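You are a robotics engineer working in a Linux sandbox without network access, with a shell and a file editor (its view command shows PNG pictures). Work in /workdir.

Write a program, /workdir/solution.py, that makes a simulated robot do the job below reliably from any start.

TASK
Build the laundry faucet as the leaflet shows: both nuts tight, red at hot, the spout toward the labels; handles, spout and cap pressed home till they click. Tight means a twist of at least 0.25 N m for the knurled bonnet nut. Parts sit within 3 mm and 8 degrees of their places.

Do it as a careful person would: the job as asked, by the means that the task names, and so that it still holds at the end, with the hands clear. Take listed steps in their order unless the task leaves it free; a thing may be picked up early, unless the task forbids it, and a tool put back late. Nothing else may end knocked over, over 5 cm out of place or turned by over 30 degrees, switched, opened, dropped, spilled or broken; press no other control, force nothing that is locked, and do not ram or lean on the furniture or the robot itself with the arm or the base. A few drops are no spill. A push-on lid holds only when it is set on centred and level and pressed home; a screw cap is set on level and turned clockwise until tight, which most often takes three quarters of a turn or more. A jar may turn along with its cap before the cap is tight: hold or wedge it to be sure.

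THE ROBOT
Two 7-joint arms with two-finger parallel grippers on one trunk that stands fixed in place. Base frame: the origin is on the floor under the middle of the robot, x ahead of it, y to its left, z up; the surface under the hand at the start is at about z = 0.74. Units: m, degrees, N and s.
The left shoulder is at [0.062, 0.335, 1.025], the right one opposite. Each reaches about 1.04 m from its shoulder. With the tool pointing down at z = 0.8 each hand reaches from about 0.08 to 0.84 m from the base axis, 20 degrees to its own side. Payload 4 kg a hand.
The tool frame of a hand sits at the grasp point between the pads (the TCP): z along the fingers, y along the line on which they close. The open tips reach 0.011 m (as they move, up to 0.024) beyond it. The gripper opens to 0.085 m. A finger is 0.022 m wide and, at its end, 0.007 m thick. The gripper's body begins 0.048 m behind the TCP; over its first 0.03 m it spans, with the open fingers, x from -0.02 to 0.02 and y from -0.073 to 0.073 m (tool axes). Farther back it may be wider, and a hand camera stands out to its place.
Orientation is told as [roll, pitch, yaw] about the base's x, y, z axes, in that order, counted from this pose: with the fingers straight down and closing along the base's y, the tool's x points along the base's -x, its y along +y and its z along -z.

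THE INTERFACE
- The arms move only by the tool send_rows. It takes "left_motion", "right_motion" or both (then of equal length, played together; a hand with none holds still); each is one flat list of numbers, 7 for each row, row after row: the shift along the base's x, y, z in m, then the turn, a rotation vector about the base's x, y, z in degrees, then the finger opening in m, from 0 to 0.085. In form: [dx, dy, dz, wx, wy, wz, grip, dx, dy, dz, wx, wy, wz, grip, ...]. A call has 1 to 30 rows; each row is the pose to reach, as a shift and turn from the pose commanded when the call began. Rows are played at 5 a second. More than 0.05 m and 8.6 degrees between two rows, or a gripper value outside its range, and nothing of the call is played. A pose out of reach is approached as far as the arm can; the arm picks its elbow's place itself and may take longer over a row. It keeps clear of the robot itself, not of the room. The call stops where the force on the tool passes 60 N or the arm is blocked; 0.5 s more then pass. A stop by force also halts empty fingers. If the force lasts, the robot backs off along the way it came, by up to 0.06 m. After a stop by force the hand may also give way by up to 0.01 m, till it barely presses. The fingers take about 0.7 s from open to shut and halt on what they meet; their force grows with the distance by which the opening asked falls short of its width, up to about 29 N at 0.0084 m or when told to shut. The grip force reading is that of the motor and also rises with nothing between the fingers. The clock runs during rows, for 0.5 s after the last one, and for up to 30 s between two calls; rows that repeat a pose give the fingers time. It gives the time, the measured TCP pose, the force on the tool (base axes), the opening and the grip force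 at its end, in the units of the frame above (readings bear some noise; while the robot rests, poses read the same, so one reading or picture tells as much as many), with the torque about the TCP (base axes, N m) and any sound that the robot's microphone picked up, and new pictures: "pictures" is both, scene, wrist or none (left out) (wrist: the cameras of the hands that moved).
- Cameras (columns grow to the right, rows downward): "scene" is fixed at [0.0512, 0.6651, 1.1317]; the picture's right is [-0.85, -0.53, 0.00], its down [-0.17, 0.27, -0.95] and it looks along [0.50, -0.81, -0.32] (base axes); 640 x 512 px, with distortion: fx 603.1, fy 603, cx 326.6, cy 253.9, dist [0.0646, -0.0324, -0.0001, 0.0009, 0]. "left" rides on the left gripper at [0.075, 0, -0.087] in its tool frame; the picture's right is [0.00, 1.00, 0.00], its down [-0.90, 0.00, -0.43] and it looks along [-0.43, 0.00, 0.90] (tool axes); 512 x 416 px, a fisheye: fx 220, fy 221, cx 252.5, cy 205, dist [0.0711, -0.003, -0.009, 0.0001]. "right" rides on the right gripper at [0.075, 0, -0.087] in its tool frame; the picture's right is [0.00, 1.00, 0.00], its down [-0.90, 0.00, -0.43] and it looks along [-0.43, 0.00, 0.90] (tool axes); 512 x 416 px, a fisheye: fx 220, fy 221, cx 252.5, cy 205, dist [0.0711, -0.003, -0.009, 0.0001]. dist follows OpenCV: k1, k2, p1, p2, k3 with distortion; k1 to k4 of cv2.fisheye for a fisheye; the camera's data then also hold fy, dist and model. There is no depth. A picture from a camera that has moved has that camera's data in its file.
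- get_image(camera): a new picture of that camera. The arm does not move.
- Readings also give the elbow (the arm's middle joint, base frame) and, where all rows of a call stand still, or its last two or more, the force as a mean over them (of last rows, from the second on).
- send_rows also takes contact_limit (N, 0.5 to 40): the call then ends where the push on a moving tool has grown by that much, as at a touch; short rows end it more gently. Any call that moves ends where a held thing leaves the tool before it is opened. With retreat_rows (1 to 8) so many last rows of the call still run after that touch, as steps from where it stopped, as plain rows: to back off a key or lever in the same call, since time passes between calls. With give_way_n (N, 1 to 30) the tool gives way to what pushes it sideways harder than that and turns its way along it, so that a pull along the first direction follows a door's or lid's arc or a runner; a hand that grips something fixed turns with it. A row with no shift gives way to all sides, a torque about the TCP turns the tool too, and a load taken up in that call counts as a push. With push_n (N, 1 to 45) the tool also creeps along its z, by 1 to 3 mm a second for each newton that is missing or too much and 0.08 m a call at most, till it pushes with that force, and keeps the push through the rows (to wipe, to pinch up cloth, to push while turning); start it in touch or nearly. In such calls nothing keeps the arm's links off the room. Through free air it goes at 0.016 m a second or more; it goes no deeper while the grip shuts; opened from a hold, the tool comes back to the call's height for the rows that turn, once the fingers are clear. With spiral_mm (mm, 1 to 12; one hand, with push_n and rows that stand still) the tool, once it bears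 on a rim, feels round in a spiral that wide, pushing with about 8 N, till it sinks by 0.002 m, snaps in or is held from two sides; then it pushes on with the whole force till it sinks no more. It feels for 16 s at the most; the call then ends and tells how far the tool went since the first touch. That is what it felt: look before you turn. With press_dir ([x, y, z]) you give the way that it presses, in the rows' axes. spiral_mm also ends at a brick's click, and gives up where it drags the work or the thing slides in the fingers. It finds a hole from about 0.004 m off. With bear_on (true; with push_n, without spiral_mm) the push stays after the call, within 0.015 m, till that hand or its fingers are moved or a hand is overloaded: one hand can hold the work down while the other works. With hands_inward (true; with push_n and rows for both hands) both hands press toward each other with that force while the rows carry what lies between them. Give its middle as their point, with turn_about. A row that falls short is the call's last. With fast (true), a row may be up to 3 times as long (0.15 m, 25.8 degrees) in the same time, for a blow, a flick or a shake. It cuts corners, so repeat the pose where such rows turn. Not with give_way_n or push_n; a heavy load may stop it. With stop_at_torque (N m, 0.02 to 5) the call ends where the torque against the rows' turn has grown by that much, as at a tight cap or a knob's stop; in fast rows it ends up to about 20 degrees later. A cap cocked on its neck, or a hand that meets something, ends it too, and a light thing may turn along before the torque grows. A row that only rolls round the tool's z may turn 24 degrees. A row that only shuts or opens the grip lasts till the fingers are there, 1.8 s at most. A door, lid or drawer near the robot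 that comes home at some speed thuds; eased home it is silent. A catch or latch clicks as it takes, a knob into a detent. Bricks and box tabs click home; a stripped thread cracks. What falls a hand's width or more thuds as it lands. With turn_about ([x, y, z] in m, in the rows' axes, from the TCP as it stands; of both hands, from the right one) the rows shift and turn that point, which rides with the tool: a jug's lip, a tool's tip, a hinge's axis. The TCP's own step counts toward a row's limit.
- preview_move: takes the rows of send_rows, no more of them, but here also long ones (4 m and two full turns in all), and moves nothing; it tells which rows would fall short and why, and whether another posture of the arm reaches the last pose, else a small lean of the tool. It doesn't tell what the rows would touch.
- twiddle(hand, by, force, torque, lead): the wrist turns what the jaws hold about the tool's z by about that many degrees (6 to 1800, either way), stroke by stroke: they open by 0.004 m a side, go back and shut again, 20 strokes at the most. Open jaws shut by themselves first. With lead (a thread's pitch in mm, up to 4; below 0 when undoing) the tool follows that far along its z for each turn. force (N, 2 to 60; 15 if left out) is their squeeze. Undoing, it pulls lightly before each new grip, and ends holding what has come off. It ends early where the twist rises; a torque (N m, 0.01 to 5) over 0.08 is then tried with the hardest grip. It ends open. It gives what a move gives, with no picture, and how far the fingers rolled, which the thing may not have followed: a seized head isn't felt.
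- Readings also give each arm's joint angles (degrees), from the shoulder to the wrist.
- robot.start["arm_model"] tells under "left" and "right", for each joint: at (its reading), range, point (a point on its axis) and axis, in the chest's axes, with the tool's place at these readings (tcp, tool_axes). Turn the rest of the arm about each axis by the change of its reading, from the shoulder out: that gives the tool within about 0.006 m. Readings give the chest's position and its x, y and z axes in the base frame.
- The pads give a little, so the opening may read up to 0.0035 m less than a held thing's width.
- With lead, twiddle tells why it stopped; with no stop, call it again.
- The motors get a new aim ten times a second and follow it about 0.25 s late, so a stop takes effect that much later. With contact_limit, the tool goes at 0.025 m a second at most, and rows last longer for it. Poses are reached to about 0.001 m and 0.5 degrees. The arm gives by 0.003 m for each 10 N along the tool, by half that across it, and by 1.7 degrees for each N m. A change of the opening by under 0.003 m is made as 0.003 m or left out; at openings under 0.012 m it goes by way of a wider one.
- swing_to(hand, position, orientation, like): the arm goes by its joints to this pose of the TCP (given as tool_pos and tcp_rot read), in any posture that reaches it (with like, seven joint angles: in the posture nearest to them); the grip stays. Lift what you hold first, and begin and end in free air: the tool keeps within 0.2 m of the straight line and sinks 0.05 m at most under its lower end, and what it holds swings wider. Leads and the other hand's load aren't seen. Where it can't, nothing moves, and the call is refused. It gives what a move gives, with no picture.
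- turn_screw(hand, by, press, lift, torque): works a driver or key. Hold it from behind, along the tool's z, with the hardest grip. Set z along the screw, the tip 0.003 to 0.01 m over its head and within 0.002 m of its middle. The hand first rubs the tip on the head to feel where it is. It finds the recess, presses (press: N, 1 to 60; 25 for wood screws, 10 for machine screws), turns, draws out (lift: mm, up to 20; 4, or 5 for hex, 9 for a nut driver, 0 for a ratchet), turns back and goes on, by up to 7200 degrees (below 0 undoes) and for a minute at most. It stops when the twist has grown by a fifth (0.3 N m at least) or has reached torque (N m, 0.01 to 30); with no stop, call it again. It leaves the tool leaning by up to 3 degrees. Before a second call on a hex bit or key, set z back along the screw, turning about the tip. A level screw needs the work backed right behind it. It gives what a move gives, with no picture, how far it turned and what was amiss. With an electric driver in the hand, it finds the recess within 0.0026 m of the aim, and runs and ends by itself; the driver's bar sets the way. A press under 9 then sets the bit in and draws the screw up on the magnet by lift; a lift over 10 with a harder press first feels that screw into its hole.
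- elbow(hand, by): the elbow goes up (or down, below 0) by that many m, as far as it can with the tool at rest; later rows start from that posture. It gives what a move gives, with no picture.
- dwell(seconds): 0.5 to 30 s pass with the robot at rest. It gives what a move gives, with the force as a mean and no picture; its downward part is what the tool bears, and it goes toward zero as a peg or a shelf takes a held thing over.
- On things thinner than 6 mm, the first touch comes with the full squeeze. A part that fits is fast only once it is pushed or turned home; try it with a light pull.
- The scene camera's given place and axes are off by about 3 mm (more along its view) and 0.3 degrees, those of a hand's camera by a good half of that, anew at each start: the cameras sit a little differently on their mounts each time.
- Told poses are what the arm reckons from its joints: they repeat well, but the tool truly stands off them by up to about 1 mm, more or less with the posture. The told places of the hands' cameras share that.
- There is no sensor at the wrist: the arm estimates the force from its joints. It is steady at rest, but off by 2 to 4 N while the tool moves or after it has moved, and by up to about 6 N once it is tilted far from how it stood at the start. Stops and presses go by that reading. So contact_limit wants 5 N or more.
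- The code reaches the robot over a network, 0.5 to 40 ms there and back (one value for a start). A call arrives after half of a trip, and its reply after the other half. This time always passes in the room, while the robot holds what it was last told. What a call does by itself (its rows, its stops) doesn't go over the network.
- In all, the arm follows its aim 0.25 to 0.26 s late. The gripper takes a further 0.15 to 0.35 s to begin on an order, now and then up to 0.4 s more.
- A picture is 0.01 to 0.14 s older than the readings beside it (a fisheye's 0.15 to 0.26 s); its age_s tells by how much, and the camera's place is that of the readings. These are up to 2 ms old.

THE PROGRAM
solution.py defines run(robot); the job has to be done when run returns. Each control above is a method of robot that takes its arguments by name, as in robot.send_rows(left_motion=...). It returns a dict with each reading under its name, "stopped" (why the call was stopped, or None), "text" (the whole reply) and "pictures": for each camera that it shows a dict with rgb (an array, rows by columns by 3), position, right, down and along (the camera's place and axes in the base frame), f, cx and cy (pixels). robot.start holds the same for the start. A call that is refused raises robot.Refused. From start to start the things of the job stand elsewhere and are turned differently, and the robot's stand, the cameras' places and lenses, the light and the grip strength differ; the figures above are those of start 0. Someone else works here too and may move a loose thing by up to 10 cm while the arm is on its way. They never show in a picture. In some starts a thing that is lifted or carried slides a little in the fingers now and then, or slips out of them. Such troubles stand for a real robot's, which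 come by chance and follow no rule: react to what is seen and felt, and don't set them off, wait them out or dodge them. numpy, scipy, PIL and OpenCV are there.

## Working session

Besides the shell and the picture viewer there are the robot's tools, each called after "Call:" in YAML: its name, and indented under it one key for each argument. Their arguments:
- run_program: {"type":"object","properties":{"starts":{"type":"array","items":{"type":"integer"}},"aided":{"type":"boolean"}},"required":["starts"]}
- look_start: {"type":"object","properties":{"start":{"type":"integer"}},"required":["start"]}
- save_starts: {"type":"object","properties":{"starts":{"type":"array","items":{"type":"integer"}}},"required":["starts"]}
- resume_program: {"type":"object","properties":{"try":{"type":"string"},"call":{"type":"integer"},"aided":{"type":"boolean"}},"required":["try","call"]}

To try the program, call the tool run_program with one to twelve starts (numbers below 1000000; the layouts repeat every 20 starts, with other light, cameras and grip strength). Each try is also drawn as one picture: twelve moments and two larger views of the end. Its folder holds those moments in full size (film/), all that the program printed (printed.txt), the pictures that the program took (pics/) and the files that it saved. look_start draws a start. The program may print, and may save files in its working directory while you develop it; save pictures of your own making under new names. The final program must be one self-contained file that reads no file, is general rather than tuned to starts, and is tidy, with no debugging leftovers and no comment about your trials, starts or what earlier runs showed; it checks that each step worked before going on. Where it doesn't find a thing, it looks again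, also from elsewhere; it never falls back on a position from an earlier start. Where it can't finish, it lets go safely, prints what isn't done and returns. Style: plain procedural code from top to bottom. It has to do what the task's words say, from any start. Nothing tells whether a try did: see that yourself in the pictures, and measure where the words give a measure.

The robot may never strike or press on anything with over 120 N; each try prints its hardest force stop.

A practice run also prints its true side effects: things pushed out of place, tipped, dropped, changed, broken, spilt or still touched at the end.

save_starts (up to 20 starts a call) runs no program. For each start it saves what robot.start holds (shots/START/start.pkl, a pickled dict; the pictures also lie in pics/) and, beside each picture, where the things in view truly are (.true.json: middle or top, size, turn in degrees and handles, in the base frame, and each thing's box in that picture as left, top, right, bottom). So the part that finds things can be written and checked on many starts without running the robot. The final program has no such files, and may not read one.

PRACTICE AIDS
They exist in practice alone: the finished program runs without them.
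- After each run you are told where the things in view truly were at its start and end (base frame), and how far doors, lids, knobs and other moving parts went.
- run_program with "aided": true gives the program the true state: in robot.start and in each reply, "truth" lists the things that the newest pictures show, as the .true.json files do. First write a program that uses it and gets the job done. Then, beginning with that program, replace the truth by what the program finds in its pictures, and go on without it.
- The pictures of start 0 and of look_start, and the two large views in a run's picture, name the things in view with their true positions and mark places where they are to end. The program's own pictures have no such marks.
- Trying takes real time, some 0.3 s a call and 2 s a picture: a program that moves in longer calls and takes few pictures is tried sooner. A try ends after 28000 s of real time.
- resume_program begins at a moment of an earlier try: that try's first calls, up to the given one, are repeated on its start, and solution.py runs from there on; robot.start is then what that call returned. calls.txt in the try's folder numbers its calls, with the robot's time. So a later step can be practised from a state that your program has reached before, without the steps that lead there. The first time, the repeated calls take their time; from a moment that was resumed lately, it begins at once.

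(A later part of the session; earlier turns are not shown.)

```bash
cd /workdir && ls && ls dev && wc -l dev/p*.py && cat dev/mk.sh && cat dev/p1.py
```

```text
dev
dev_bak1
dev_bak2
dev_bak3
pics
runs
shots
solution.py
start0
tab.py
tab.txt
base.py
cal0.py
cal1.py
dv.py
ed.py
final_v1.py
h1.py
h2.py
hdr.py
lg.sh
lint.py
mk.sh
mkres.py
o.png
p1.py
p2.py
p3.py
p4.py
slides.py
slides.txt
summ.sh
t1.py
t2.py
t_dir.py
t_x.py
t_x2.py
t_x3.py
t_x4.py
t_x5.py
t_y1.py
t_y2.py
t_y3.py
t_y4.py
t_y5.py
try1.py
try2.py
try3.py
try4.py
vis.py
  296 dev/p1.py
  139 dev/p2.py
  183 dev/p3.py
  606 dev/p4.py
 1224 total
#!/bin/bash
# mk.sh dbg|final
cd /workdir
if [ "$1" = final ]; then cat dev/p[1-5].py | grep -v '#dbg$' > solution.py; else cat dev/p[1-5].py > solution.py; fi
python3 dev/lint.py solution.py
"""Builds the laundry faucet in the leaflet's order, guided by the hand cameras."""
import cv2
import numpy as np
from scipy.ndimage import gaussian_filter1d
from scipy.optimize import least_squares
from scipy.spatial.transform import Rotation

# ---------------------------------------------------------------- dimensions (m)

TABLE = 0.740
TRAY = 0.744
DECK = 0.7752
PLATE = 0.792
VALVE_TOP = 0.812
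CENTRE_TOP = 0.808
BOSS_WIDTH = 0.0258
VALVE_SPACING = 0.0508
RISER_END = 0.016
RISER_RADIUS = 0.0124
LABEL_OFFSET = 0.044
LABEL_HALF = (0.0201, 0.0111)

# Per part: its hand and height; the level and radii of the rims that show from above; how far over its foot
# the finger tips grip it, and its width there; the height of its foot once it has entered its place, where the hand
# can lower it no more, and when home; the radius and height of the rim that marks its place; the force (N)
# with which it is pressed while held.
FIELDS = ("hand", "height", "level", "radii", "tips", "width", "entered", "rest", "home", "mark", "force")
PARTS = {name: dict(zip(FIELDS, row)) for name, row in {
    "seat": ("left", .009, .0085, (.00985,), .0035, .0180, .810, .8085, .792, (.01445, .812), 0),
    "cartridge": ("left", .040, .015, (.00987,), .027, .008, .8065, .801, .801, (.01445, .812), 0),
    "nut": ("left", .017, .016, (.01855, .007), .004, .0381, .816, .810, .804, (.01445, .812), 0),
    "collar": ("right", .0175, .017, (.01735, .0137), .007, .0348, .802, .792, .792, (.0128, .808), 0),
    "handle": ("left", .029, .029, (.0187, .0072), .010, .0381, .837, .828, .827, (.0189, .820), 24),
    "red plug": ("right", .016, .015, (.0093,), .0095, .0189, .8525, .849, .849, (.0069, .856), 12),
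    "blue plug": ("right", .016, .015, (.0093,), .0095, .0189, .8525, .849, .849, (.0069, .856), 12),
    "spout": ("right", .084, .084, (.00715, .012), .0695, .024, .804, .7937, .792, (.0128, .808), 28),
    "float": ("right", .023, .022, (.0069,), .015, .0139, .870, .862, .862, (.0071, .876), 0),
    "cap": ("right", .032, .026, (.015,), .010, .0308, .871, .8635, .862, (.0075, .876), 18),
}.items()}
CLICKING = ("handle", "spout", "cap")
PUSH_FITS = ("seat", "cartridge", "red plug", "blue plug")
UNDERSIDE_BORES = {"nut": 0.015, "handle": 0.004}

PLACES = {"hot": -VALVE_SPACING, "middle": 0.0, "cold": VALVE_SPACING}
STEPS = [("seat", "hot"), ("seat", "cold"), ("cartridge", "hot"), ("cartridge", "cold"),
         ("nut", "hot"), ("nut", "cold"), ("collar", "middle"), ("handle", "hot"), ("handle", "cold"),
         ("red plug", "hot"), ("blue plug", "cold"), ("spout", "middle"), ("float", "middle"), ("cap", "middle")]

WOOD = np.array([1.125, 1.0, 0.83])
UP = np.array([0.0, 0.0, 1.0])
DOWN_POSE = np.diag([-1.0, 1.0, -1.0])
CAMERA_IN_TOOL = np.array([0.075, 0.0, -0.087])
SIDE = {"left": 1, "right": -1}
SHOULDER = np.array([0.06, 0.33])
EASY_REACH = 0.675

world = {}


def turn(vector):
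    """Rotation matrix of a rotation vector given in degrees."""
    return Rotation.from_rotvec(np.asarray(vector, float), degrees=True).as_matrix()


def heading(angle):
    return np.array([np.cos(np.radians(angle)), np.sin(np.radians(angle)), 0.0])


def bearing(vector):
    return float(np.degrees(np.arctan2(vector[1], vector[0])))


def wrap(angle, period=360.0):
    return (angle + period / 2) % period - period / 2


def at(point, z):
    return np.array([point[0], point[1], z], float)


def gap(a, b):
    return float(np.hypot(a[0] - b[0], a[1] - b[1]))


# ---------------------------------------------------------------- cameras

def make_view(picture, mount, gains):
    """A white-balanced picture with its camera's pose, corrected by the measured error of the mount."""
    axes = np.column_stack([picture["right"], picture["down"], picture["along"]])
    return {"picture": picture, "rgb": np.asarray(picture["rgb"], np.float32) * np.float32(gains),
            "origin": np.asarray(picture["position"]) + axes @ mount[:3],
            "axes": axes @ turn(mount[3:])}


def project(view, points):
    picture = view["picture"]
    local = (np.asarray(points) - view["origin"]) @ view["axes"]
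    radius = np.hypot(local[..., 0], local[..., 1]) + 1e-12
    angle = np.arctan2(radius, local[..., 2])
    k, square = picture["dist"], angle * angle
    scale = angle * (1 + square * (k[0] + square * (k[1] + square * (k[2] + square * k[3])))) / radius
    return (picture["cx"] + picture["f"] * scale * local[..., 0],
            picture["cy"] + picture["fy"] * scale * local[..., 1])


def colours(view, points):
    """The picture's colours at a two-dimensional array of points in the room."""
    u, v = project(view, points)
    return np.clip(cv2.remap(view["rgb"], u.astype(np.float32), v.astype(np.float32), cv2.INTER_CUBIC), 0, 255)


def plane_grid(centre, half, step):
    """A square grid of level points: rows run along x, columns along y."""
    offsets = np.arange(-round(half / step), round(half / step) + 1) * step
    return centre + offsets[:, None, None] * np.array([1.0, 0, 0]) + offsets[None, :, None] * np.array([0, 1.0, 0])


def white_balance(view):
    """Gains for red, green and blue that give the table's wood its plain colour."""
    pixels = colours(view, plane_grid(at(view["origin"], TABLE), 0.2, 0.004)).reshape(-1, 3)
    r, g, b = pixels.T
    wood = pixels[(r > 1.1 * b) & (r < 2.2 * b) & (g > b) & (g > 50)]
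    if len(wood) < 500:
        return np.ones(3)
    colour = np.median(wood, axis=0)
    return np.clip(WOOD * colour[1] / colour, 0.85, 1.18)


def opponents(rgb):
    """Brightness and two colour differences."""
    r, g, b = rgb[..., 0], rgb[..., 1], rgb[..., 2]
    return np.stack([(r + g + b) / 6, r - g, (r + g) / 2 - b], axis=-1)


def find_edges(view, points, normals, span, channels=opponents):
    """How far along its normal the strongest edge lies from each point, and its strength."""
    step = 1e-4
    offsets = np.arange(-span - 6 * step, span + 6.5 * step, step)
    line = channels(colours(view, points[:, None] + offsets[None, :, None] * normals[:, None]))
    slope = gaussian_filter1d(line, 2.0, axis=1, order=1, mode="nearest")[:, 6:-6]
    slope = np.linalg.norm(slope, axis=2) if slope.ndim == 3 else -slope
    best = slope.argmax(axis=1)
    peak = np.clip(best, 1, slope.shape[1] - 2)
    before, top, after = (slope[np.arange(len(points)), peak + i] for i in (-1, 0, 1))
    fine = np.clip(0.5 * (before - after) / np.minimum(before - 2 * top + after, -1e-9), -1, 1)
    return offsets[peak + 6] + fine * step, np.where(best == peak, top, 0.0)


def robust_solve(matrix, values, weights, scale):
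    """Linear least squares that leaves outliers aside."""
    now = weights
    for width in (4, 2, 1, 1, 1, 1):
        normal = matrix.T @ (matrix * now[:, None]) + 1e-3 * np.eye(matrix.shape[1])
        solution = np.linalg.solve(normal, matrix.T @ (values * now))
        misses = matrix @ solution - values
        now = weights / (1 + (misses / (width * scale)) ** 2)
    return solution, misses


def ring_scores(rgb, step, radii):
    """For each pixel, how well the edges around it follow circles of these radii."""
    smooth = cv2.GaussianBlur(opponents(rgb), (0, 0), max(0.0004 / step, 0.6))
    level = cv2.GaussianBlur(rgb.mean(axis=2), (0, 0), 0.002 / step) + 25
    along_x = cv2.Sobel(smooth, cv2.CV_32F, 0, 1) / (8e3 * step)
    along_y = cv2.Sobel(smooth, cv2.CV_32F, 1, 0) / (8e3 * step)
    xx, yy, xy = (along_x ** 2).sum(2), (along_y ** 2).sum(2), (along_x * along_y).sum(2)
    power = xx + yy + (0.045 * level) ** 2
    reach = int(max(radii) / step + 0.001 / step + 2)
    x, y = np.mgrid[-reach:reach + 1, -reach:reach + 1] * step
    rings = [np.exp(-0.5 * ((np.hypot(x, y) - r) / max(0.0003, 0.5 * step)) ** 2) for r in radii]
    band = sum(ring / ring.sum() for ring in rings) / len(rings)
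    twice = 2 * np.arctan2(y, x)
    return (cv2.filter2D((xx - yy) / power, -1, (band * np.cos(twice)).astype(np.float32))
            + cv2.filter2D(2 * xy / power, -1, (band * np.sin(twice)).astype(np.float32)))


def fit_ring(view, centre, radius, search, others=(), channels=opponents):
    """Fits a level circle near the centre: its centre, its radius and the share of its rim that is seen."""
    step = 0.0004
    grid = plane_grid(centre, search + radius + 0.003, step)
    scores = ring_scores(colours(view, grid), step, (radius,) + tuple(others))
    scores[np.linalg.norm(grid - centre, axis=2) > search] = -1
    centre = grid.reshape(-1, 3)[scores.argmax()].copy()
    normals = np.array([heading(a) for a in range(0, 360, 4)])
    matrix = np.column_stack([normals[:, :2], np.ones(len(normals))])
    for span in (0.0015, 0.0009):
        offsets, strength = find_edges(view, centre + radius * normals, normals, span, channels)
        weights = np.clip(strength / (np.percentile(strength, 60) + 1e-6), 0, 1)
        change, misses = robust_solve(matrix, offsets, weights, 0.00015)
        centre[:2] += change[:2]
        radius += change[2]
    return centre, radius, float(np.mean((np.abs(misses) < 0.0004) & (strength > 0.4)))


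# ---------------------------------------------------------------- the faucet body

def body_point(body, along, across, z):
    """A point of the body: along runs from hot to cold, across away from the labels."""
    return at(body[:2], z) + along * heading(body[2]) + across * heading(body[2] + 90)


def label_outline(side):
    """Points and outward normals of a label's rim, in the body's axes."""
    points, normals = [], []
    for axis in (0, 1):
        for sign in (-1, 1):
            for share in np.linspace(-0.85, 0.85, 24 if axis else 14):
                normal, tangent = np.eye(3)[axis] * sign, np.eye(3)[1 - axis]
                points.append(normal * LABEL_HALF[axis] + tangent * share * LABEL_HALF[1 - axis])
                normals.append(normal)
    return np.array(points) + [side * VALVE_SPACING, -LABEL_OFFSET, DECK], np.array(normals)


def label_edges(view, body, span):
    """The rims of both labels as the view shows them: expected points, normals, offsets, weights."""
    spin, found = turn(UP * body[2]), []
    for side, mix in ((-1, [1.0, -0.25, -0.25]), (1, [-0.25, -0.25, 1.0])):
        points, normals = label_outline(side)
        points, normals = points @ spin.T + at(body, 0), normals @ spin.T
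        offsets, strength = find_edges(view, points, normals, span, lambda rgb: rgb @ np.float32(mix))
        rim = points + offsets[:, None] * normals
        inside, outside = colours(view, np.array([rim - 0.0012 * normals, rim + 0.0015 * normals]))
        main, other = (0, 2) if side < 0 else (2, 0)
        real = (inside[:, main] > 1.3 * inside[:, other] + 5) & (outside[:, main] < 0.85 * inside[:, main])
        found.append((points, normals, offsets, (real & (strength > 0.6)).astype(float)))
    return [np.concatenate(column) for column in zip(*found)]


def fit_body(view, body, spans=(0.004, 0.002, 0.001)):
    """Refines the body's (x, y, yaw) on its labels; also gives the share of their rims that fits."""
    body = np.array(body, float)
    for span in spans:
        points, normals, offsets, weights = label_edges(view, body, span)
        levers = np.cross(points - at(body, DECK), normals)[:, 2]
        outward = (points - at(view["origin"], DECK)) / (view["origin"][2] - DECK)
        matrix = np.column_stack([normals[:, :2], levers / 0.05, (outward * normals).sum(1)])
        matrix = np.vstack([matrix, [0, 0, 0, 0.3]])
        change, misses = robust_solve(matrix, np.append(offsets, 0), np.append(weights, 1), span / 6)
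        body += [change[0], change[1], np.degrees(change[2] / 0.05)]
    return body, float(np.mean((np.abs(misses[:-1]) < 0.0005) * weights))


def find_body(view):
    """Looks for the red and the blue label at their spacing; gives (x, y, yaw) or None."""
    step = 0.0015
    grid = plane_grid(at(view["origin"], DECK), 0.42, step)
    rgb = cv2.GaussianBlur(colours(view, grid), (0, 0), 0.7)
    r, g, b = rgb[..., 0], rgb[..., 1], rgb[..., 2]
    blobs = []
    for mask in ((r > 1.45 * g + 5) & (g < 1.3 * b + 8), (b > 1.15 * g + 5) & (b > 1.4 * r)):
        mask = cv2.morphologyEx(mask.astype(np.uint8), cv2.MORPH_CLOSE, np.ones((7, 7), np.uint8))
        count, labels, stats, _ = cv2.connectedComponentsWithStats(mask)
        areas = stats[:, cv2.CC_STAT_AREA] * step ** 2
        blobs.append([grid[labels == i].mean(axis=0) for i in range(1, count) if 3e-4 < areas[i] < 2e-3])
    best, best_share = None, 0.4
    for hot in blobs[0]:
        for cold in blobs[1]:
            if abs(gap(hot, cold) - 2 * VALVE_SPACING) < 0.016:
                yaw = bearing(cold - hot)
                centre = (hot + cold) / 2 + LABEL_OFFSET * heading(yaw + 90)
                body, share = fit_body(view, [centre[0], centre[1], yaw], (0.008, 0.004, 0.002, 0.0015))
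                if share > best_share:
                    best, best_share = body, share
    return best


def fit_mount(pictures, gains, body):
    """Finds the error of a camera's mount from pictures of the labels taken at several wrist angles."""
    values = np.concatenate([np.zeros(6), body, [0.0, 0.0]])
    prior = np.array([0.002] * 3 + [0.2] * 3)
    for span in (0.005, 0.002, 0.001):
        rays = []
        for picture in pictures:
            view = make_view(picture, values[:6], gains)
            points, normals, offsets, weights = label_edges(view, values[6:9], span)
            keep, back = weights > 0, turn(-UP * values[8])
            seen = (points + offsets[:, None] * normals - view["origin"]) @ view["axes"]
            rays.append((seen[keep], (points[keep] - at(values[6:8], 0)) @ back.T, normals[keep] @ back.T))

        def misses(x):
            found = [x[:6] / prior * 0.0003, [x[9] * 0.3]]
            for picture, (seen, points, normals) in zip(pictures, rays):
                axes = np.column_stack([picture["right"], picture["down"], picture["along"]])
                origin = picture["position"] + axes @ x[:3]
                ray = seen @ (axes @ turn(x[3:6])).T
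                hit = origin + ray * ((DECK + x[9] - origin[2]) / ray[:, 2:]) - at(x[6:8], 0)
                found.append((((hit @ turn(UP * x[8]) - points) * normals).sum(axis=1) - x[10]) * 0.3)
            return np.concatenate(found) * 1e3

        fit = least_squares(misses, values, loss="soft_l1", f_scale=0.15,
                            x_scale=np.concatenate([prior, [0.002, 0.002, 1, 0.002, 0.002]]))
        values = fit.x
    counts = [len(seen) for seen, _, _ in rays]
    spread = np.median(np.abs(fit.fun[7:])) / 300 if sum(counts) else 1.0
    note("mount", np.round(values[:3] * 1e3, 2), np.round(values[3:6], 2), np.round(values[6:9], 4), np.round(values[9:] * 1e3, 2), counts, round(spread * 1e3, 3))  #dbg
    return values[:6], values[6:9], min(counts) > 50 and spread < 0.0004
```

```bash
cd /workdir && cat dev/p2.py
```

```text
# ---------------------------------------------------------------- the loose parts

def body_heights(points):
    """The height of the faucet, as far as it is built, under these points; zero beside it."""
    body = world["body"]
    along, across = ((points - at(body, 0)) @ heading(body[2] + angle) for angle in (0, 90))
    heights = np.where((np.abs(along) < 0.1) & (np.abs(across) < 0.06), DECK, 0.0)
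    heights[np.hypot(np.maximum(np.abs(along) - VALVE_SPACING, 0), across) < 0.028] = PLATE
    for place, top in world["tops"].items():
        heights[np.hypot(along - PLACES[place], across) < 0.02] = top
    if ("spout", "middle") in world["done"]:
        heights[(np.abs(along) < 0.013) & (across < -0.02) & (across > -0.142)] = 0.863
    return heights


def band_colour(view, centre, inner, outer):
    """The median colour between two circles."""
    spokes = np.array([heading(angle) for angle in range(0, 360, 10)])
    points = centre + np.linspace(inner, outer, 4)[:, None, None] * spokes
    return np.median(colours(view, points).reshape(-1, 3), axis=0) + 1.0


def tint(colour):
    red, blue = colour[0] / colour[1], colour[2] / colour[1]
    if blue > 1.25 and red < 0.95:
        return "blue"
    if red > 1.35 and blue > 0.7:
        return "red"
    if blue < 0.65 and red > 1.0:
        return "yellow"
    if blue < 0.9 and red > 1.05:
        return "wood"
    return "teal" if red < 0.86 else "grey"


def colours_fit(view, name, centre):
    """Whether the colours in and around this rim are those of the named part."""
    radius = max(PARTS[name]["radii"])
    core = band_colour(view, centre, 0.0005, min(0.33 * radius, 0.0045))
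    rim = band_colour(view, centre, 0.78 * radius, 0.92 * radius)
    around = band_colour(view, centre, radius + 0.006, radius + 0.016)
    depth = core.mean() / rim.mean()
    if name == "seat":
        return rim.mean() < 0.7 * around.mean() and core.mean() < 0.8 * around.mean()
    if name == "cartridge":
        return tint(core) in ("yellow", "red") and tint(rim) in ("grey", "wood")
    if name == "float":
        return tint(core) == tint(rim) == "yellow"
    if name.endswith("plug"):
        return tint(core) == name.split()[0]
    low, high = {"nut": (0, 0.5), "handle": (0.35, 0.8), "collar": (0, 1.5), "spout": (0, 9), "cap": (0.5, 9)}[name]
    return tint(rim) == "grey" and low < depth < high


def tube_direction(view, hub, angles):
    """The direction, among these, in which the spout's tube leaves the top of its hub, and how clearly."""
    reach, beside = np.arange(0.024, 0.112, 0.002), np.arange(-0.010, 0.0101, 0.0005)
    energies, clarities = [], []
    for angle in angles:
        axis = hub + reach[:, None] * (heading(angle) + 0.19 * UP) - 0.043 * UP
        strip = colours(view, axis[:, None] + beside[None, :, None] * heading(angle + 90)).mean(axis=2)
        slopes = np.diff(np.log(strip + 20), axis=1)
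        energies.append(np.mean(slopes.mean(axis=0) ** 2))
        clarities.append(energies[-1] / (np.mean(slopes ** 2) + 0.002))
    best = int(np.argmax(energies))
    return float(angles[best]), float(clarities[best])


def spot_parts(view, hand):
    """Everything in the view that may be one of this hand's parts, standing upright."""
    step, found = 0.001, []
    flat = plane_grid(at(view["origin"], 0), 0.85 * (view["origin"][2] - TRAY), step)
    floor = np.maximum(body_heights(flat), TRAY)
    for name, part in PARTS.items():
        if part["hand"] != hand or all(done in world["done"] for done in STEPS if done[0] == name):
            continue
        grid = flat + (floor[..., None] + part["level"]) * UP
        scores = ring_scores(colours(view, grid), step, part["radii"])
        scores[floor > PLATE] = 0
        peaks = (scores > 0.42) & (scores == cv2.dilate(scores, np.ones((25, 25), np.uint8)))
        for centre, score in zip(grid[peaks], scores[peaks]):
            radius, foot = max(part["radii"]), centre - part["level"] * UP
            ground = "body" if foot[2] > TRAY + 0.01 else tint(band_colour(view, foot, radius + 0.008, radius + 0.022))
            if ground not in ("teal", "wood", "body") or not colours_fit(view, name, centre):
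                continue
            if ground == "wood":
                foot += (centre - view["origin"]) * (TRAY - TABLE) / (view["origin"][2] - centre[2])
            tube, clarity = tube_direction(view, centre, np.arange(0, 360, 2)) if name == "spout" else (0.0, 1.0)
            if clarity > 0.15:
                found.append({"name": name, "foot": foot, "tube": tube, "score": score + 0.2 * (ground == "teal")})
    return found


def upside_down(view, name, top):
    """Whether this face of a nut or a handle shows the bore of its underside."""
    rgb = colours(view, plane_grid(top, 0.02, 0.0004))
    return name in UNDERSIDE_BORES and ring_scores(rgb, 0.0004, (UNDERSIDE_BORES[name],))[48:53, 48:53].max() > 0.65


def measure_part(view, name, foot, search):
    """The exact middle of the foot of this part, standing near here, or None."""
    part = PARTS[name]
    centre, radius, share = fit_ring(view, foot + part["level"] * UP, part["radii"][0], search, part["radii"][1:])
    note("  measure", name, np.round(centre, 4), "d", np.round((centre - foot)[:2] * 1e3, 1), "dr", round((radius - part["radii"][0]) * 1e3, 2), "share", round(share, 2), colours_fit(view, name, centre))  #dbg
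    if share > 0.55 and abs(radius - part["radii"][0]) < 0.00055 and colours_fit(view, name, centre):
        return None if upside_down(view, name, centre) else centre - part["level"] * UP
    return None


def grey_blocks(view):
    """Grey things of about a handle's size: the middle, the short side's direction and both sides of each."""
    step, found = 0.001, []
    grid = plane_grid(at(view["origin"], TRAY + 0.017), 0.85 * (view["origin"][2] - TRAY), step)
    r, g, b = cv2.GaussianBlur(colours(view, grid), (0, 0), 1).transpose(2, 0, 1)
    mask = ((r < 1.16 * b) & (r > 0.86 * g) & (g > 30) & (body_heights(grid) == 0)).astype(np.uint8)
    mask = cv2.morphologyEx(mask, cv2.MORPH_OPEN, np.ones((4, 4), np.uint8))
    for outline in cv2.findContours(mask, cv2.RETR_EXTERNAL, cv2.CHAIN_APPROX_NONE)[0]:
        corners = cv2.boxPoints(cv2.minAreaRect(outline))[:, ::-1] * step + grid[0, 0, :2]
        short, long = sorted(np.diff(corners[:3], axis=0), key=np.linalg.norm)
        sides = np.linalg.norm([short, long], axis=1)
        if sides[0] > 0.013 and 0.03 < sides[1] < 0.06:
            found.append((at(corners.mean(axis=0), TRAY), bearing(short), sides))
    return found


def room_heights(points, but=None):
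    """The height of what stands under these points, leaving out the part at the given place."""
    heights = np.maximum(body_heights(points), TABLE)
    for item in world["loose"]:
        if but is None or gap(item["foot"], but) > 0.02:
            part, offsets = PARTS[item["name"]], (points - item["foot"])[..., :2]
            if item["name"] == "spout":
                along = heading(item["tube"])[:2]
                offsets = offsets - np.clip(offsets @ along, 0, 0.135)[..., None] * along
            under = np.linalg.norm(offsets, axis=-1) < max(part["radii"]) + 0.004
            heights[under] = np.maximum(heights[under], item["foot"][2] + part["height"])
    return heights
```

```bash
cd /workdir && cat dev/p3.py
```

```text
# ---------------------------------------------------------------- moving the arms

def tool_axes(yaw, lean=0.0):
    """The tool's axes at this yaw, leaned from straight down about the line on which the fingers close."""
    return turn(UP * yaw) @ turn([0, lean, 0]) @ DOWN_POSE


def tip_length(opening):
    """How far the finger tips reach beyond the TCP at this opening."""
    return float(np.interp(opening, [0, 0.02, 0.04, 0.06, 0.085], [0.024, 0.0241, 0.0226, 0.0190, 0.0108]))


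def reading(hand, name):
    return np.array(world["reply"][hand + "_" + name], float)


def measured_axes(hand):
    return Rotation.from_euler("xyz", reading(hand, "tcp_rot"), degrees=True).as_matrix() @ DOWN_POSE


def take_reply(hand, reply, exact):
    """Notes a reply and keeps the estimate of the commanded pose in step with the readings."""
    world["reply"], arm = reply, world[hand]
    position, axes = reading(hand, "tool_pos"), measured_axes(hand)
    heard = reply["text"].partition("heard:")[2].split("\n")[0]
    world["clicked"] = world["clicked"] or "snap" in heard or "click" in heard
    if "on the row's line" in reply["text"]:
        arm["position"] = at(arm["position"], position[2])
    elif not exact or arm["free"] and np.linalg.norm(position - arm["position"]) > 0.003:
        arm["samples"] = 0
        arm["yaw"] += wrap(bearing(axes[:, 1]) - 90 - arm["yaw"])
        if arm["lean"]:
            arm["lean"] = float(np.degrees(np.arcsin(axes[2, 0])))
        arm["position"], arm["axes"] = position, axes
    elif arm["free"]:
        arm["samples"] = min(arm["samples"] + 1, 8)
        error = Rotation.from_matrix(axes @ arm["axes"].T).as_rotvec(degrees=True)
        arm["position"] = arm["position"] + (position - arm["position"]) / arm["samples"]
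        arm["axes"] = turn(error / arm["samples"]) @ arm["axes"]
    return reply


def move(hand, position, yaw=None, grip=None, lean=None, step=0.045, rest=0, free=True, **options):
    """Moves the TCP in a straight line; a yaw, an opening or a lean that is left out stays as it is."""
    arm = world[hand]
    start, stance = arm["position"], np.array([arm["yaw"], arm["lean"]])
    swing = [arm["yaw"] if yaw is None else yaw, arm["lean"] if lean is None else lean] - stance
    arm["grip"], arm["free"] = arm["grip"] if grip is None else float(np.clip(grip, 0, 0.085)), free
    count = max(1, int(np.ceil(max(np.linalg.norm(position - start) / step, np.linalg.norm(swing) / 7.8))))
    for shares in np.array_split(np.arange(1, count + 1) / count, int(np.ceil(count / 22))):
        rows = []
        for share in shares:
            point, angles = start + share * (position - start), stance + share * swing
            spin = Rotation.from_matrix(tool_axes(*angles) @ arm["axes"].T).as_rotvec(degrees=True)
            rows += [*(point - arm["position"]), *spin, arm["grip"]]
        rows += rows[-7:] * (rest if shares[-1] == 1 else 0)
        reply = world["robot"].send_rows(**{hand + "_motion": [float(v) for v in rows]}, pictures="none", **options)
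        arm.update(position=point, yaw=angles[0], lean=angles[1], axes=tool_axes(*angles))
        take_reply(hand, reply, not reply["stopped"] and "push_n" not in options)
        log(hand, position, options)  #dbg
        if reply["stopped"]:
            break
    return reply


def set_grip(hand, opening):
    move(hand, world[hand]["position"], grip=opening, free=False)


def rise(hand, z):
    """Goes straight up to this height; says whether it got there."""
    position = world[hand]["position"]
    return position[2] > z - 0.002 or not move(hand, at(position, z), step=0.03)["stopped"]


def cruise_height(hand):
    """A TCP height at which the fingers and their load pass over the faucet and all parts."""
    return max(0.83, *world["tops"].values()) + 0.022 + world[hand]["drop"]


def travel(hand, target, yaw, grip=None, rest=0):
    """Goes up, across and down to the target; says whether it got there."""
    cruise = cruise_height(hand)
    if not rise(hand, cruise):
        return False
    if target[2] < cruise - 0.001 and move(hand, at(target, cruise), yaw, grip)["stopped"]:
        return False
    return not move(hand, target, yaw, grip, step=0.045 if target[2] > cruise - 0.001 else 0.025, rest=rest)["stopped"]


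def settle(hand, position):
    """Corrects the small sideways error with which the arm has reached a pose in free air."""
    error = at(position - reading(hand, "tool_pos"), 0)
    if np.linalg.norm(error) > 0.0005:
        move(hand, world[hand]["position"] + error, free=False)


def lower(hand, z, force=6.0, step=0.002):
    """Goes straight down to this height, or till the push has grown by the force; says whether it has."""
    return bool(move(hand, at(world[hand]["position"], z), step=step, free=False, contact_limit=force)["stopped"])


def unload(hand):
    """Takes the load off a hand that is pushing down."""
    z = reading(hand, "tool_pos")[2]
    if z > world[hand]["position"][2] + 0.0005:
        move(hand, at(world[hand]["position"], z), free=False)


def press(hand, force):
    """Presses down on what the hand touches, then takes the load off."""
    unload(hand)
    lower(hand, world[hand]["position"][2] - 0.002 - 0.00075 * force, force)
    unload(hand)


def let_go(hand, opening):
    """Opens the fingers, makes sure that they have opened, and rises clear."""
    for _ in range(3):
        set_grip(hand, opening)
        if reading(hand, "width") > opening - 0.003:
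            break
    world[hand].update(drop=tip_length(0), held=None)
    for _ in range(2):
        rise(hand, cruise_height(hand))


def look(hand):
    arm, picture = world[hand], world["robot"].get_image(camera=hand)["pictures"][hand]
    if arm["gains"] is None:
        arm["gains"] = white_balance(make_view(picture, arm["mount"], np.ones(3)))
    return make_view(picture, arm["mount"], arm["gains"])


def camera_over(point, z, yaw):
    """Where the TCP, at this height, has to be for the camera to stand straight over the point."""
    return at(point, z) + CAMERA_IN_TOOL[0] * heading(yaw)


def handy_yaw(hand, yaw, period=360.0):
    """The yaw, among those a period apart, that leaves the wrist most room."""
    middle = 150.0 * SIDE[hand]
    return middle + wrap(yaw - middle, period)


def overlap(position, yaw, opening, but=None):
    """How far the fingers, the gripper and the camera at this pose would reach into things, summed."""
    half, tip = opening / 2, tip_length(opening)
    fingers = ((half, tip), (half + 0.008, tip), (half + 0.018, -0.005), (half + 0.028, -0.03), (0.073, -0.048))
    outline = [(x, side * y, z) for side in (-1, 1) for x in (-0.011, 0, 0.011) for y, z in fingers]
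    outline += [(x, y, -0.055) for x in (0.03, 0.055, 0.08, 0.105) for y in (-0.025, 0, 0.025)]
    points = position + np.array(outline) @ tool_axes(yaw).T
    return float(np.maximum(room_heights(points, but) + 0.002 - points[:, 2], 0).sum())


def go_home(hand):
    """Swings the arm to its waiting place, in a posture that leaves the wrist room to turn."""
    side = SIDE[hand]
    rise(hand, cruise_height(hand) + 0.06)
    reply = world["robot"].swing_to(hand=hand, position=[0.40, 0.34 * side, 1.03], orientation=[0, 0, 90 * side],
                                    like=[0, 15, 0, 100, 0, 65, 90])
    world[hand].update(yaw=90.0 * side, lean=0.0)
    take_reply(hand, reply, False)
    log(hand, world[hand]["position"], "home")  #dbg
import pickle  #dbg
np.set_printoptions(suppress=True, linewidth=200)  #dbg
def note(*a):  #dbg
    with open("log.txt", "a") as f: print(*a, file=f)  #dbg
def keep_shot(hand, reply):  #dbg
    world["shots"] = world.get("shots", 0) + 1  #dbg
    note("   shot", world["shots"], world.get("tag"))  #dbg
    pickle.dump((reply["pictures"][hand], world[hand]["mount"], world.get("tag"), hand, reading(hand, "tool_pos"), reading(hand, "tcp_rot"), reading(hand, "width"), reply.get("truth"), dict(gains=world[hand]["gains"], body=world["body"], held=world[hand]["held"], tops=dict(world["tops"]), done=list(world["done"]))), open("v%03d.pkl" % world["shots"], "wb"))  #dbg
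def log(hand, position, options):  #dbg
    r = world["reply"]  #dbg
    extra = [l for l in r["text"].split("\n") if not l.startswith(("left", "right", "chest", "clock", "truth")) and l.strip()]  #dbg
    note("   t%.1f" % r["clock"], hand[0], np.round(reading(hand, "tool_pos") * 1e3, 1), "e", np.round((reading(hand, "tool_pos") - position) * 1e3, 1), r[hand + "_tcp_rot"], "F", r[hand + "_ft_force"], "w", r[hand + "_width"], r[hand + "_grasp_force"], options or "", " ".join(extra)[:330])  #dbg
def look(hand):  #dbg
    arm, reply = world[hand], world["robot"].get_image(camera=hand)  #dbg
    if arm["gains"] is None: arm["gains"] = white_balance(make_view(reply["pictures"][hand], arm["mount"], np.ones(3))); note("gains", arm["gains"])  #dbg
    keep_shot(hand, reply)  #dbg
    return make_view(reply["pictures"][hand], arm["mount"], arm["gains"])  #dbg
```

```bash
cd /workdir && sed -n 1,330p dev/p4.py
```

```text
# ---------------------------------------------------------------- finding things

def look_down(hand, point, z, yaw, grip=None):
    """Takes a picture with the camera straight over the point; None if the hand was stopped on its way."""
    return look(hand) if travel(hand, camera_over(point, z, yaw), yaw, grip, rest=2) else None


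def locate_body(hand):
    """Looks for the faucet's body from one place over the table after another."""
    world["tag"] = "locate"  #dbg
    side = SIDE[hand]
    known = [] if world["body"] is None else [world["body"]]
    for x, y, *_ in known + [(0.5, 0.0), (0.5, -0.12 * side), (0.38, 0.05), (0.62, -0.05), (0.5, 0.2 * side)]:
        view = look_down(hand, (x, y - 0.04 * side), 1.0, 90.0 * side)
        body = view and find_body(view)
        if body is not None:
            world["body"] = body
            return True
    return False


def calibrate(hand):
    """Measures how the hand's camera sits on its mount, by looking at the labels from four sides."""
    for attempt in range(3):
        if (attempt or world["body"] is None) and not locate_body(hand):
            continue
        world["tag"] = "calibrate"  #dbg
        pictures, point = [], body_point(world["body"], 0, -0.02, 0)
        for yaw, z in ((90, 0.93), (30, 0.85), (120, 0.85), (210, 0.85)):
            yaw *= SIDE[hand]
            move(hand, camera_over(point, z, yaw), yaw, 0.085, rest=2)
            pictures.append(look(hand)["picture"])
        body = find_body(make_view(pictures[0], np.zeros(6), world[hand]["gains"]))
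        if body is not None:
            mount, body, good = fit_mount(pictures, world[hand]["gains"], body)
            if good:
                world[hand]["mount"], world["body"] = mount, body
                return True
    return False


def note_parts(hand, view):
    """Brings the list of loose parts up to date with what the view shows."""
    found = spot_parts(view, hand)
    world["loose"] = found + [old for old in world["loose"] if gap(old["foot"], view["origin"]) > 0.05 and
                              all(gap(old["foot"], new["foot"]) > 0.02 for new in found)]
    note("  parts", [(i["name"], np.round(i["foot"], 3).tolist(), round(float(i["score"]), 2)) for i in found])  #dbg


def look_close(name, foot, yaw):
    """Looks at a supposed part from straight above; gives its exact place, or None if it isn't there."""
    world["tag"] = name + " close"  #dbg
    hand, z = PARTS[name]["hand"], 0.86
    while overlap(camera_over(foot, z - 0.008, yaw), yaw, open_width(name)) > 0:
        z += 0.01
    view = look_down(hand, foot, z, yaw, open_width(name))
    if view is None:
        return None
    note_parts(hand, view)
    foot = measure_part(view, name, foot, 0.009)
    if foot is None:
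        return None
    item = {"name": name, "foot": foot, "tube": 0.0}
    if name == "spout":
        hub = foot + PARTS[name]["level"] * UP
        rough, clarity = tube_direction(view, hub, np.arange(0, 360, 2))
        item["tube"] = tube_direction(view, hub, rough + np.arange(-3, 3, 0.25))[0]
        note("  tube", item["tube"], clarity)  #dbg
        if clarity < 0.15:
            return None
    return item


def survey_spots(hand):
    """Places from over which this hand's camera sees its side of the table."""
    return [np.clip(at(world["body"], 0) + [x, y * SIDE[hand], 0], [0.3, -0.42, 0], [0.72, 0.42, 0]) for x, y in
            ((0, 0.3), (0, 0.08), (0.1, 0.4), (-0.1, 0.36), (-0.14, 0.15), (0.12, 0.2), (-0.1, -0.05), (0, -0.14))]


def find_part(name, near):
    """Finds a part of this kind: where one was seen last, or else from one place over the table after another."""
    hand = PARTS[name]["hand"]
    for yaw in (90.0 * SIDE[hand], 170.0 * SIDE[hand]):
        tried = []
        for spot in [near] + survey_spots(hand):
            if spot is not None:
                world["tag"] = name + " survey"  #dbg
                view = look_down(hand, spot, 0.99, yaw)
                if view is not None:
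                    note_parts(hand, view)
            for _ in range(4):
                left = [item for item in world["loose"] if item["name"] == name
                        and all(gap(item["foot"], foot) > 0.012 for foot in tried)]
                if not left:
                    break
                best = max(left, key=lambda item: item["score"] - (0 if near is None else 3 * gap(item["foot"], near)))
                tried.append(best["foot"])
                item = look_close(name, best["foot"], yaw)
                if item is not None:
                    return item
    return None


# ---------------------------------------------------------------- picking up

def open_width(name):
    return 2 * max(PARTS[name]["radii"]) + 0.02


def grasp_yaw(item, position, attempt):
    """A yaw at which the fingers have room; they take the spout's hub in line with its tube."""
    name = item["name"]
    hand = PARTS[name]["hand"]
    middle = 165.0 * SIDE[hand]
    if name == "spout":
        swing = world["body"][2] - 90 - item["tube"]
        return min((middle + wrap(item["tube"] + angle - middle) for angle in (90, -90)),
                   key=lambda yaw: max(abs(yaw - middle), abs(wrap(yaw + swing - middle))))
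    liked = (90, 90, 180, 135, 225)[attempt % 5]
    return SIDE[hand] * min(range(45, 271, 15), key=lambda yaw: abs(yaw - liked) * 2e-5 +
                            overlap(position, yaw * SIDE[hand], open_width(name), item["foot"]))


def held_foot(hand):
    """Where the foot of the held part is, if it hasn't slid in the fingers."""
    return reading(hand, "tool_pos") + world[hand]["axes"] @ world[hand]["held"]["offset"]


def still_held(hand):
    """Whether the opening of the fingers is that of the part that they took."""
    return abs(reading(hand, "width") - PARTS[world[hand]["held"]["name"]]["width"]) < 0.003


def pick_up(item, attempt, sure):
    """Grips the part and lifts it; says whether it is in the hand."""
    name, foot = item["name"], item["foot"]
    part, opening = PARTS[name], open_width(name)
    hand, drop = part["hand"], part["tips"] + tip_length(part["width"])
    grasp = foot + drop * UP
    yaw = grasp_yaw(item, grasp, attempt)
    if not travel(hand, foot + (part["height"] + 0.008 + tip_length(opening)) * UP, yaw, opening, rest=1):
        return False
    world["tag"] = name + " hover"  #dbg
    if not sure:
        centre, _, share = fit_ring(look(hand), foot + part["level"] * UP, part["radii"][0], 0.005, part["radii"][1:])
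        note("  hover", name, np.round((centre - foot)[:2] * 1e3, 1), round(_ * 1e3, 2), round(share, 2))  #dbg
        if share < 0.3 or gap(centre, foot) > 0.003:
            return False
    settle(hand, grasp)
    if lower(hand, grasp[2], force=8, step=0.004):
        return False
    set_grip(hand, 0.0)
    offset = tool_axes(yaw).T @ (foot - reading(hand, "tool_pos")) * [1, 0, 1]
    world[hand].update(drop=drop, held={"name": name, "item": item, "gripped": offset, "offset": offset,
                                        "tube": item["tube"] - yaw})
    world["tag"] = name + " lifted"; DEV and look(hand)  #dbg
    if not still_held(hand):
        let_go(hand, opening)
        return False
    if not (rise(hand, cruise_height(hand)) and still_held(hand)):
        put_back(hand)
        return False
    world["loose"] = [other for other in world["loose"] if gap(other["foot"], foot) > 0.02]
    world["vacated"].append(foot)
    return True


def dab_for_hole(hand, entered):
    """Dabs the held part down round the spot where it stopped, ever wider, till its foot sinks under this height."""
    touch = world[hand]["position"]
    for count in range(2, 26):
        note("  DAB", count - 2, np.round(held_foot(hand), 4))  #dbg
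        if held_foot(hand)[2] < entered or not still_held(hand):
            return
        above = touch + 0.008 * UP + 0.0014 * np.sqrt(count) * heading(137.5 * count)
        rise(hand, above[2])
        move(hand, above)
        settle(hand, above)
        lower(hand, touch[2] - 0.025)
        unload(hand)


def put_back(hand):
    """Sets the held part down where it was taken from; says whether it stayed in the hand that long."""
    held = world[hand]["held"]
    world["tag"] = "put back"  #dbg
    yaw = held["item"]["tube"] - held["tube"]
    goal = held["item"]["foot"] - tool_axes(yaw) @ held["offset"]
    there = still_held(hand) and travel(hand, goal + 0.035 * UP, yaw, rest=2) and still_held(hand)
    if there:
        settle(hand, goal)
        lower(hand, goal[2] - 0.006)
        unload(hand)
        if held["name"] == "spout":
            dab_for_hole(hand, held["item"]["foot"][2] + 0.012)
    world["near"] = reading(hand, "tool_pos")
    let_go(hand, open_width(held["name"]))
    return there


# ---------------------------------------------------------------- standing up a part that has fallen

def fallen_pose(name, point):
    """If this part lies or stands upside down here: its middle, a yaw at which to take it, and whether it lies."""
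    part = PARTS[name]
    hand = part["hand"]
    world["tag"] = name + " fallen"  #dbg
    view = look_down(hand, point, cruise_height(hand), 90.0 * SIDE[hand])
    for middle, axis, sides in grey_blocks(view) if view else []:
        note("  block", np.round(middle, 4), round(axis), np.round(sides * 1e3, 1))  #dbg
        if gap(middle, point) < 0.03:
            floor = TRAY if tint(band_colour(view, middle, 0.024, 0.032)) == "teal" else TABLE
            if np.abs(sides - [1.1 * part["height"], part["width"]]).max() < 0.0035:
                return at(middle, floor + part["width"] / 2), SIDE[hand] * (100 + wrap(SIDE[hand] * axis - 100, 180)), True
            top, radius, share = fit_ring(view, at(middle, floor + part["height"]), part["radii"][0], 0.004)
            if share > 0.5 and abs(radius - part["radii"][0]) < 0.0008 and upside_down(view, name, top):
                return top - part["height"] / 2 * UP, 90.0 * SIDE[hand], False
    return None


def find_fallen(name):
    """Looks over the table for a part of this kind that has fallen over; gives its pose, or None."""
    hand, tried = PARTS[name]["hand"], []
    for spot in survey_spots(hand):
        world["tag"] = name + " fallen survey"  #dbg
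        view = look_down(hand, spot, 0.99, 90.0 * SIDE[hand])
        for middle, _, _ in grey_blocks(view) if view else []:
            if gap(middle, SHOULDER * [1, SIDE[hand]]) < 0.76 and all(gap(middle, other) > 0.02 for other in tried):
                tried.append(middle)
                pose = fallen_pose(name, middle)
                if pose is not None:
                    return pose
    return None


def regrasp(name, middle, yaw, lying, spot, turning):
    """Carries a lying or standing part to the spot, turning it by a right angle if asked; says whether it is there."""
    part, opening = PARTS[name], 0.08 if lying else open_width(name)
    hand, leans = part["hand"], (-30, 60) if turning else (0, 0)
    away_from_floor = -heading(yaw) * turning if lying else UP
    pinch = middle + (0.0145 - part["height"] / 2) * away_from_floor
    take = pinch - (tip_length(part["width"]) - 0.006) * tool_axes(yaw, leans[0])[:, 2]
    resting = spot + (part["width"] if lying != turning else part["height"]) / 2 * UP
    leave = resting + tool_axes(90 * SIDE[hand], leans[1]) @ tool_axes(yaw, leans[0]).T @ (take - middle)
    high, there = cruise_height(hand), False
    rise(hand, high)
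    move(hand, at(take, high), yaw, opening, leans[0])
    move(hand, take + 0.045 * UP, step=0.025, rest=1)
    note("  joints", reading(hand, "joint angles"))  #dbg
    if gap(reading(hand, "tool_pos"), take) < 0.004 and not lower(hand, take[2], force=8, step=0.004):
        set_grip(hand, 0.0)
        if abs(reading(hand, "width") - part["width"]) < 0.004:
            rise(hand, take[2] + 0.045)
            move(hand, leave + 0.045 * UP, 90 * SIDE[hand], lean=leans[1], rest=1)
            note("  joints", reading(hand, "joint angles"))  #dbg
            lower(hand, leave[2] - 0.006, step=0.003)
            unload(hand)
            there = abs(reading(hand, "width") - part["width"]) < 0.004
    let_go(hand, opening)
    move(hand, world[hand]["position"], lean=0.0)
    return there


def stand_up(name):
    """Takes a fallen nut or handle to a free spot on its tray and turns it till it is upright; says if it found one."""
    hand, pose = PARTS[name]["hand"], find_fallen(name)
    note("FALLEN", pose)  #dbg
    if pose is None:
        return False
    spots = [np.mean(world["vacated"][:4], axis=0)] + world["vacated"][:4]
    spot = max(spots, key=lambda point: min([0.08] + [gap(point, item["foot"]) for item in world["loose"]]))
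    world["near"] = spot
    for turning in (False, True, True, True):
        if not regrasp(name, *pose, spot, turning):
            break
        pose = fallen_pose(name, spot)
        note("POSE", pose)  #dbg
        if pose is None:
            break
    go_home(hand)
    return True


# ---------------------------------------------------------------- fitting

def working_yaw(hand):
    """A yaw with the fingers across the body, and a held spout pointing toward the labels."""
    held = world[hand]["held"]
    if held and held["name"] == "spout":
        return 165.0 * SIDE[hand] + wrap(world["body"][2] - 90 - held["tube"] - 165.0 * SIDE[hand])
    return handy_yaw(hand, world["body"][2], 180)


def look_at_place(hand, place, higher=0.0):
    """Looks down on one of the body's places, and finds the body anew if it has been moved."""
    for least in (0.45, 0.25, 0.25):
        before = world["body"]
        view = look_down(hand, body_point(before, PLACES[place], 0, 0), cruise_height(hand) + higher, working_yaw(hand))
        if view is None:
            break
        found = find_body(view)
        body, share = fit_body(view, before if found is None else found)
        note("  body", np.round(body, 4), found is not None, round(share, 2))  #dbg
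        if found is None and (share < least or gap(body, before) > 0.004):
            locate_body(hand)
            continue
        world["body"] = body
        if gap(body, before) < 0.008:
            return view
    return None


def grip_at(hand, place, z, width):
    """Shuts the fingers, with their tips at this height, on what stands at a place; says whether it has this width."""
    if look_at_place(hand, place) is None:
        return False
    over = body_point(world["body"], PLACES[place], 0, z + 0.027 + tip_length(width))
    if not travel(hand, over, working_yaw(hand), width + 0.02, rest=1):
        return False
    settle(hand, over)
    if lower(hand, z + tip_length(width), force=8, step=0.004):
        return False
    set_grip(hand, 0.0)
    return abs(reading(hand, "width") - width) < 0.003


def grip_in_place(name, place):
    part = PARTS[name]
```

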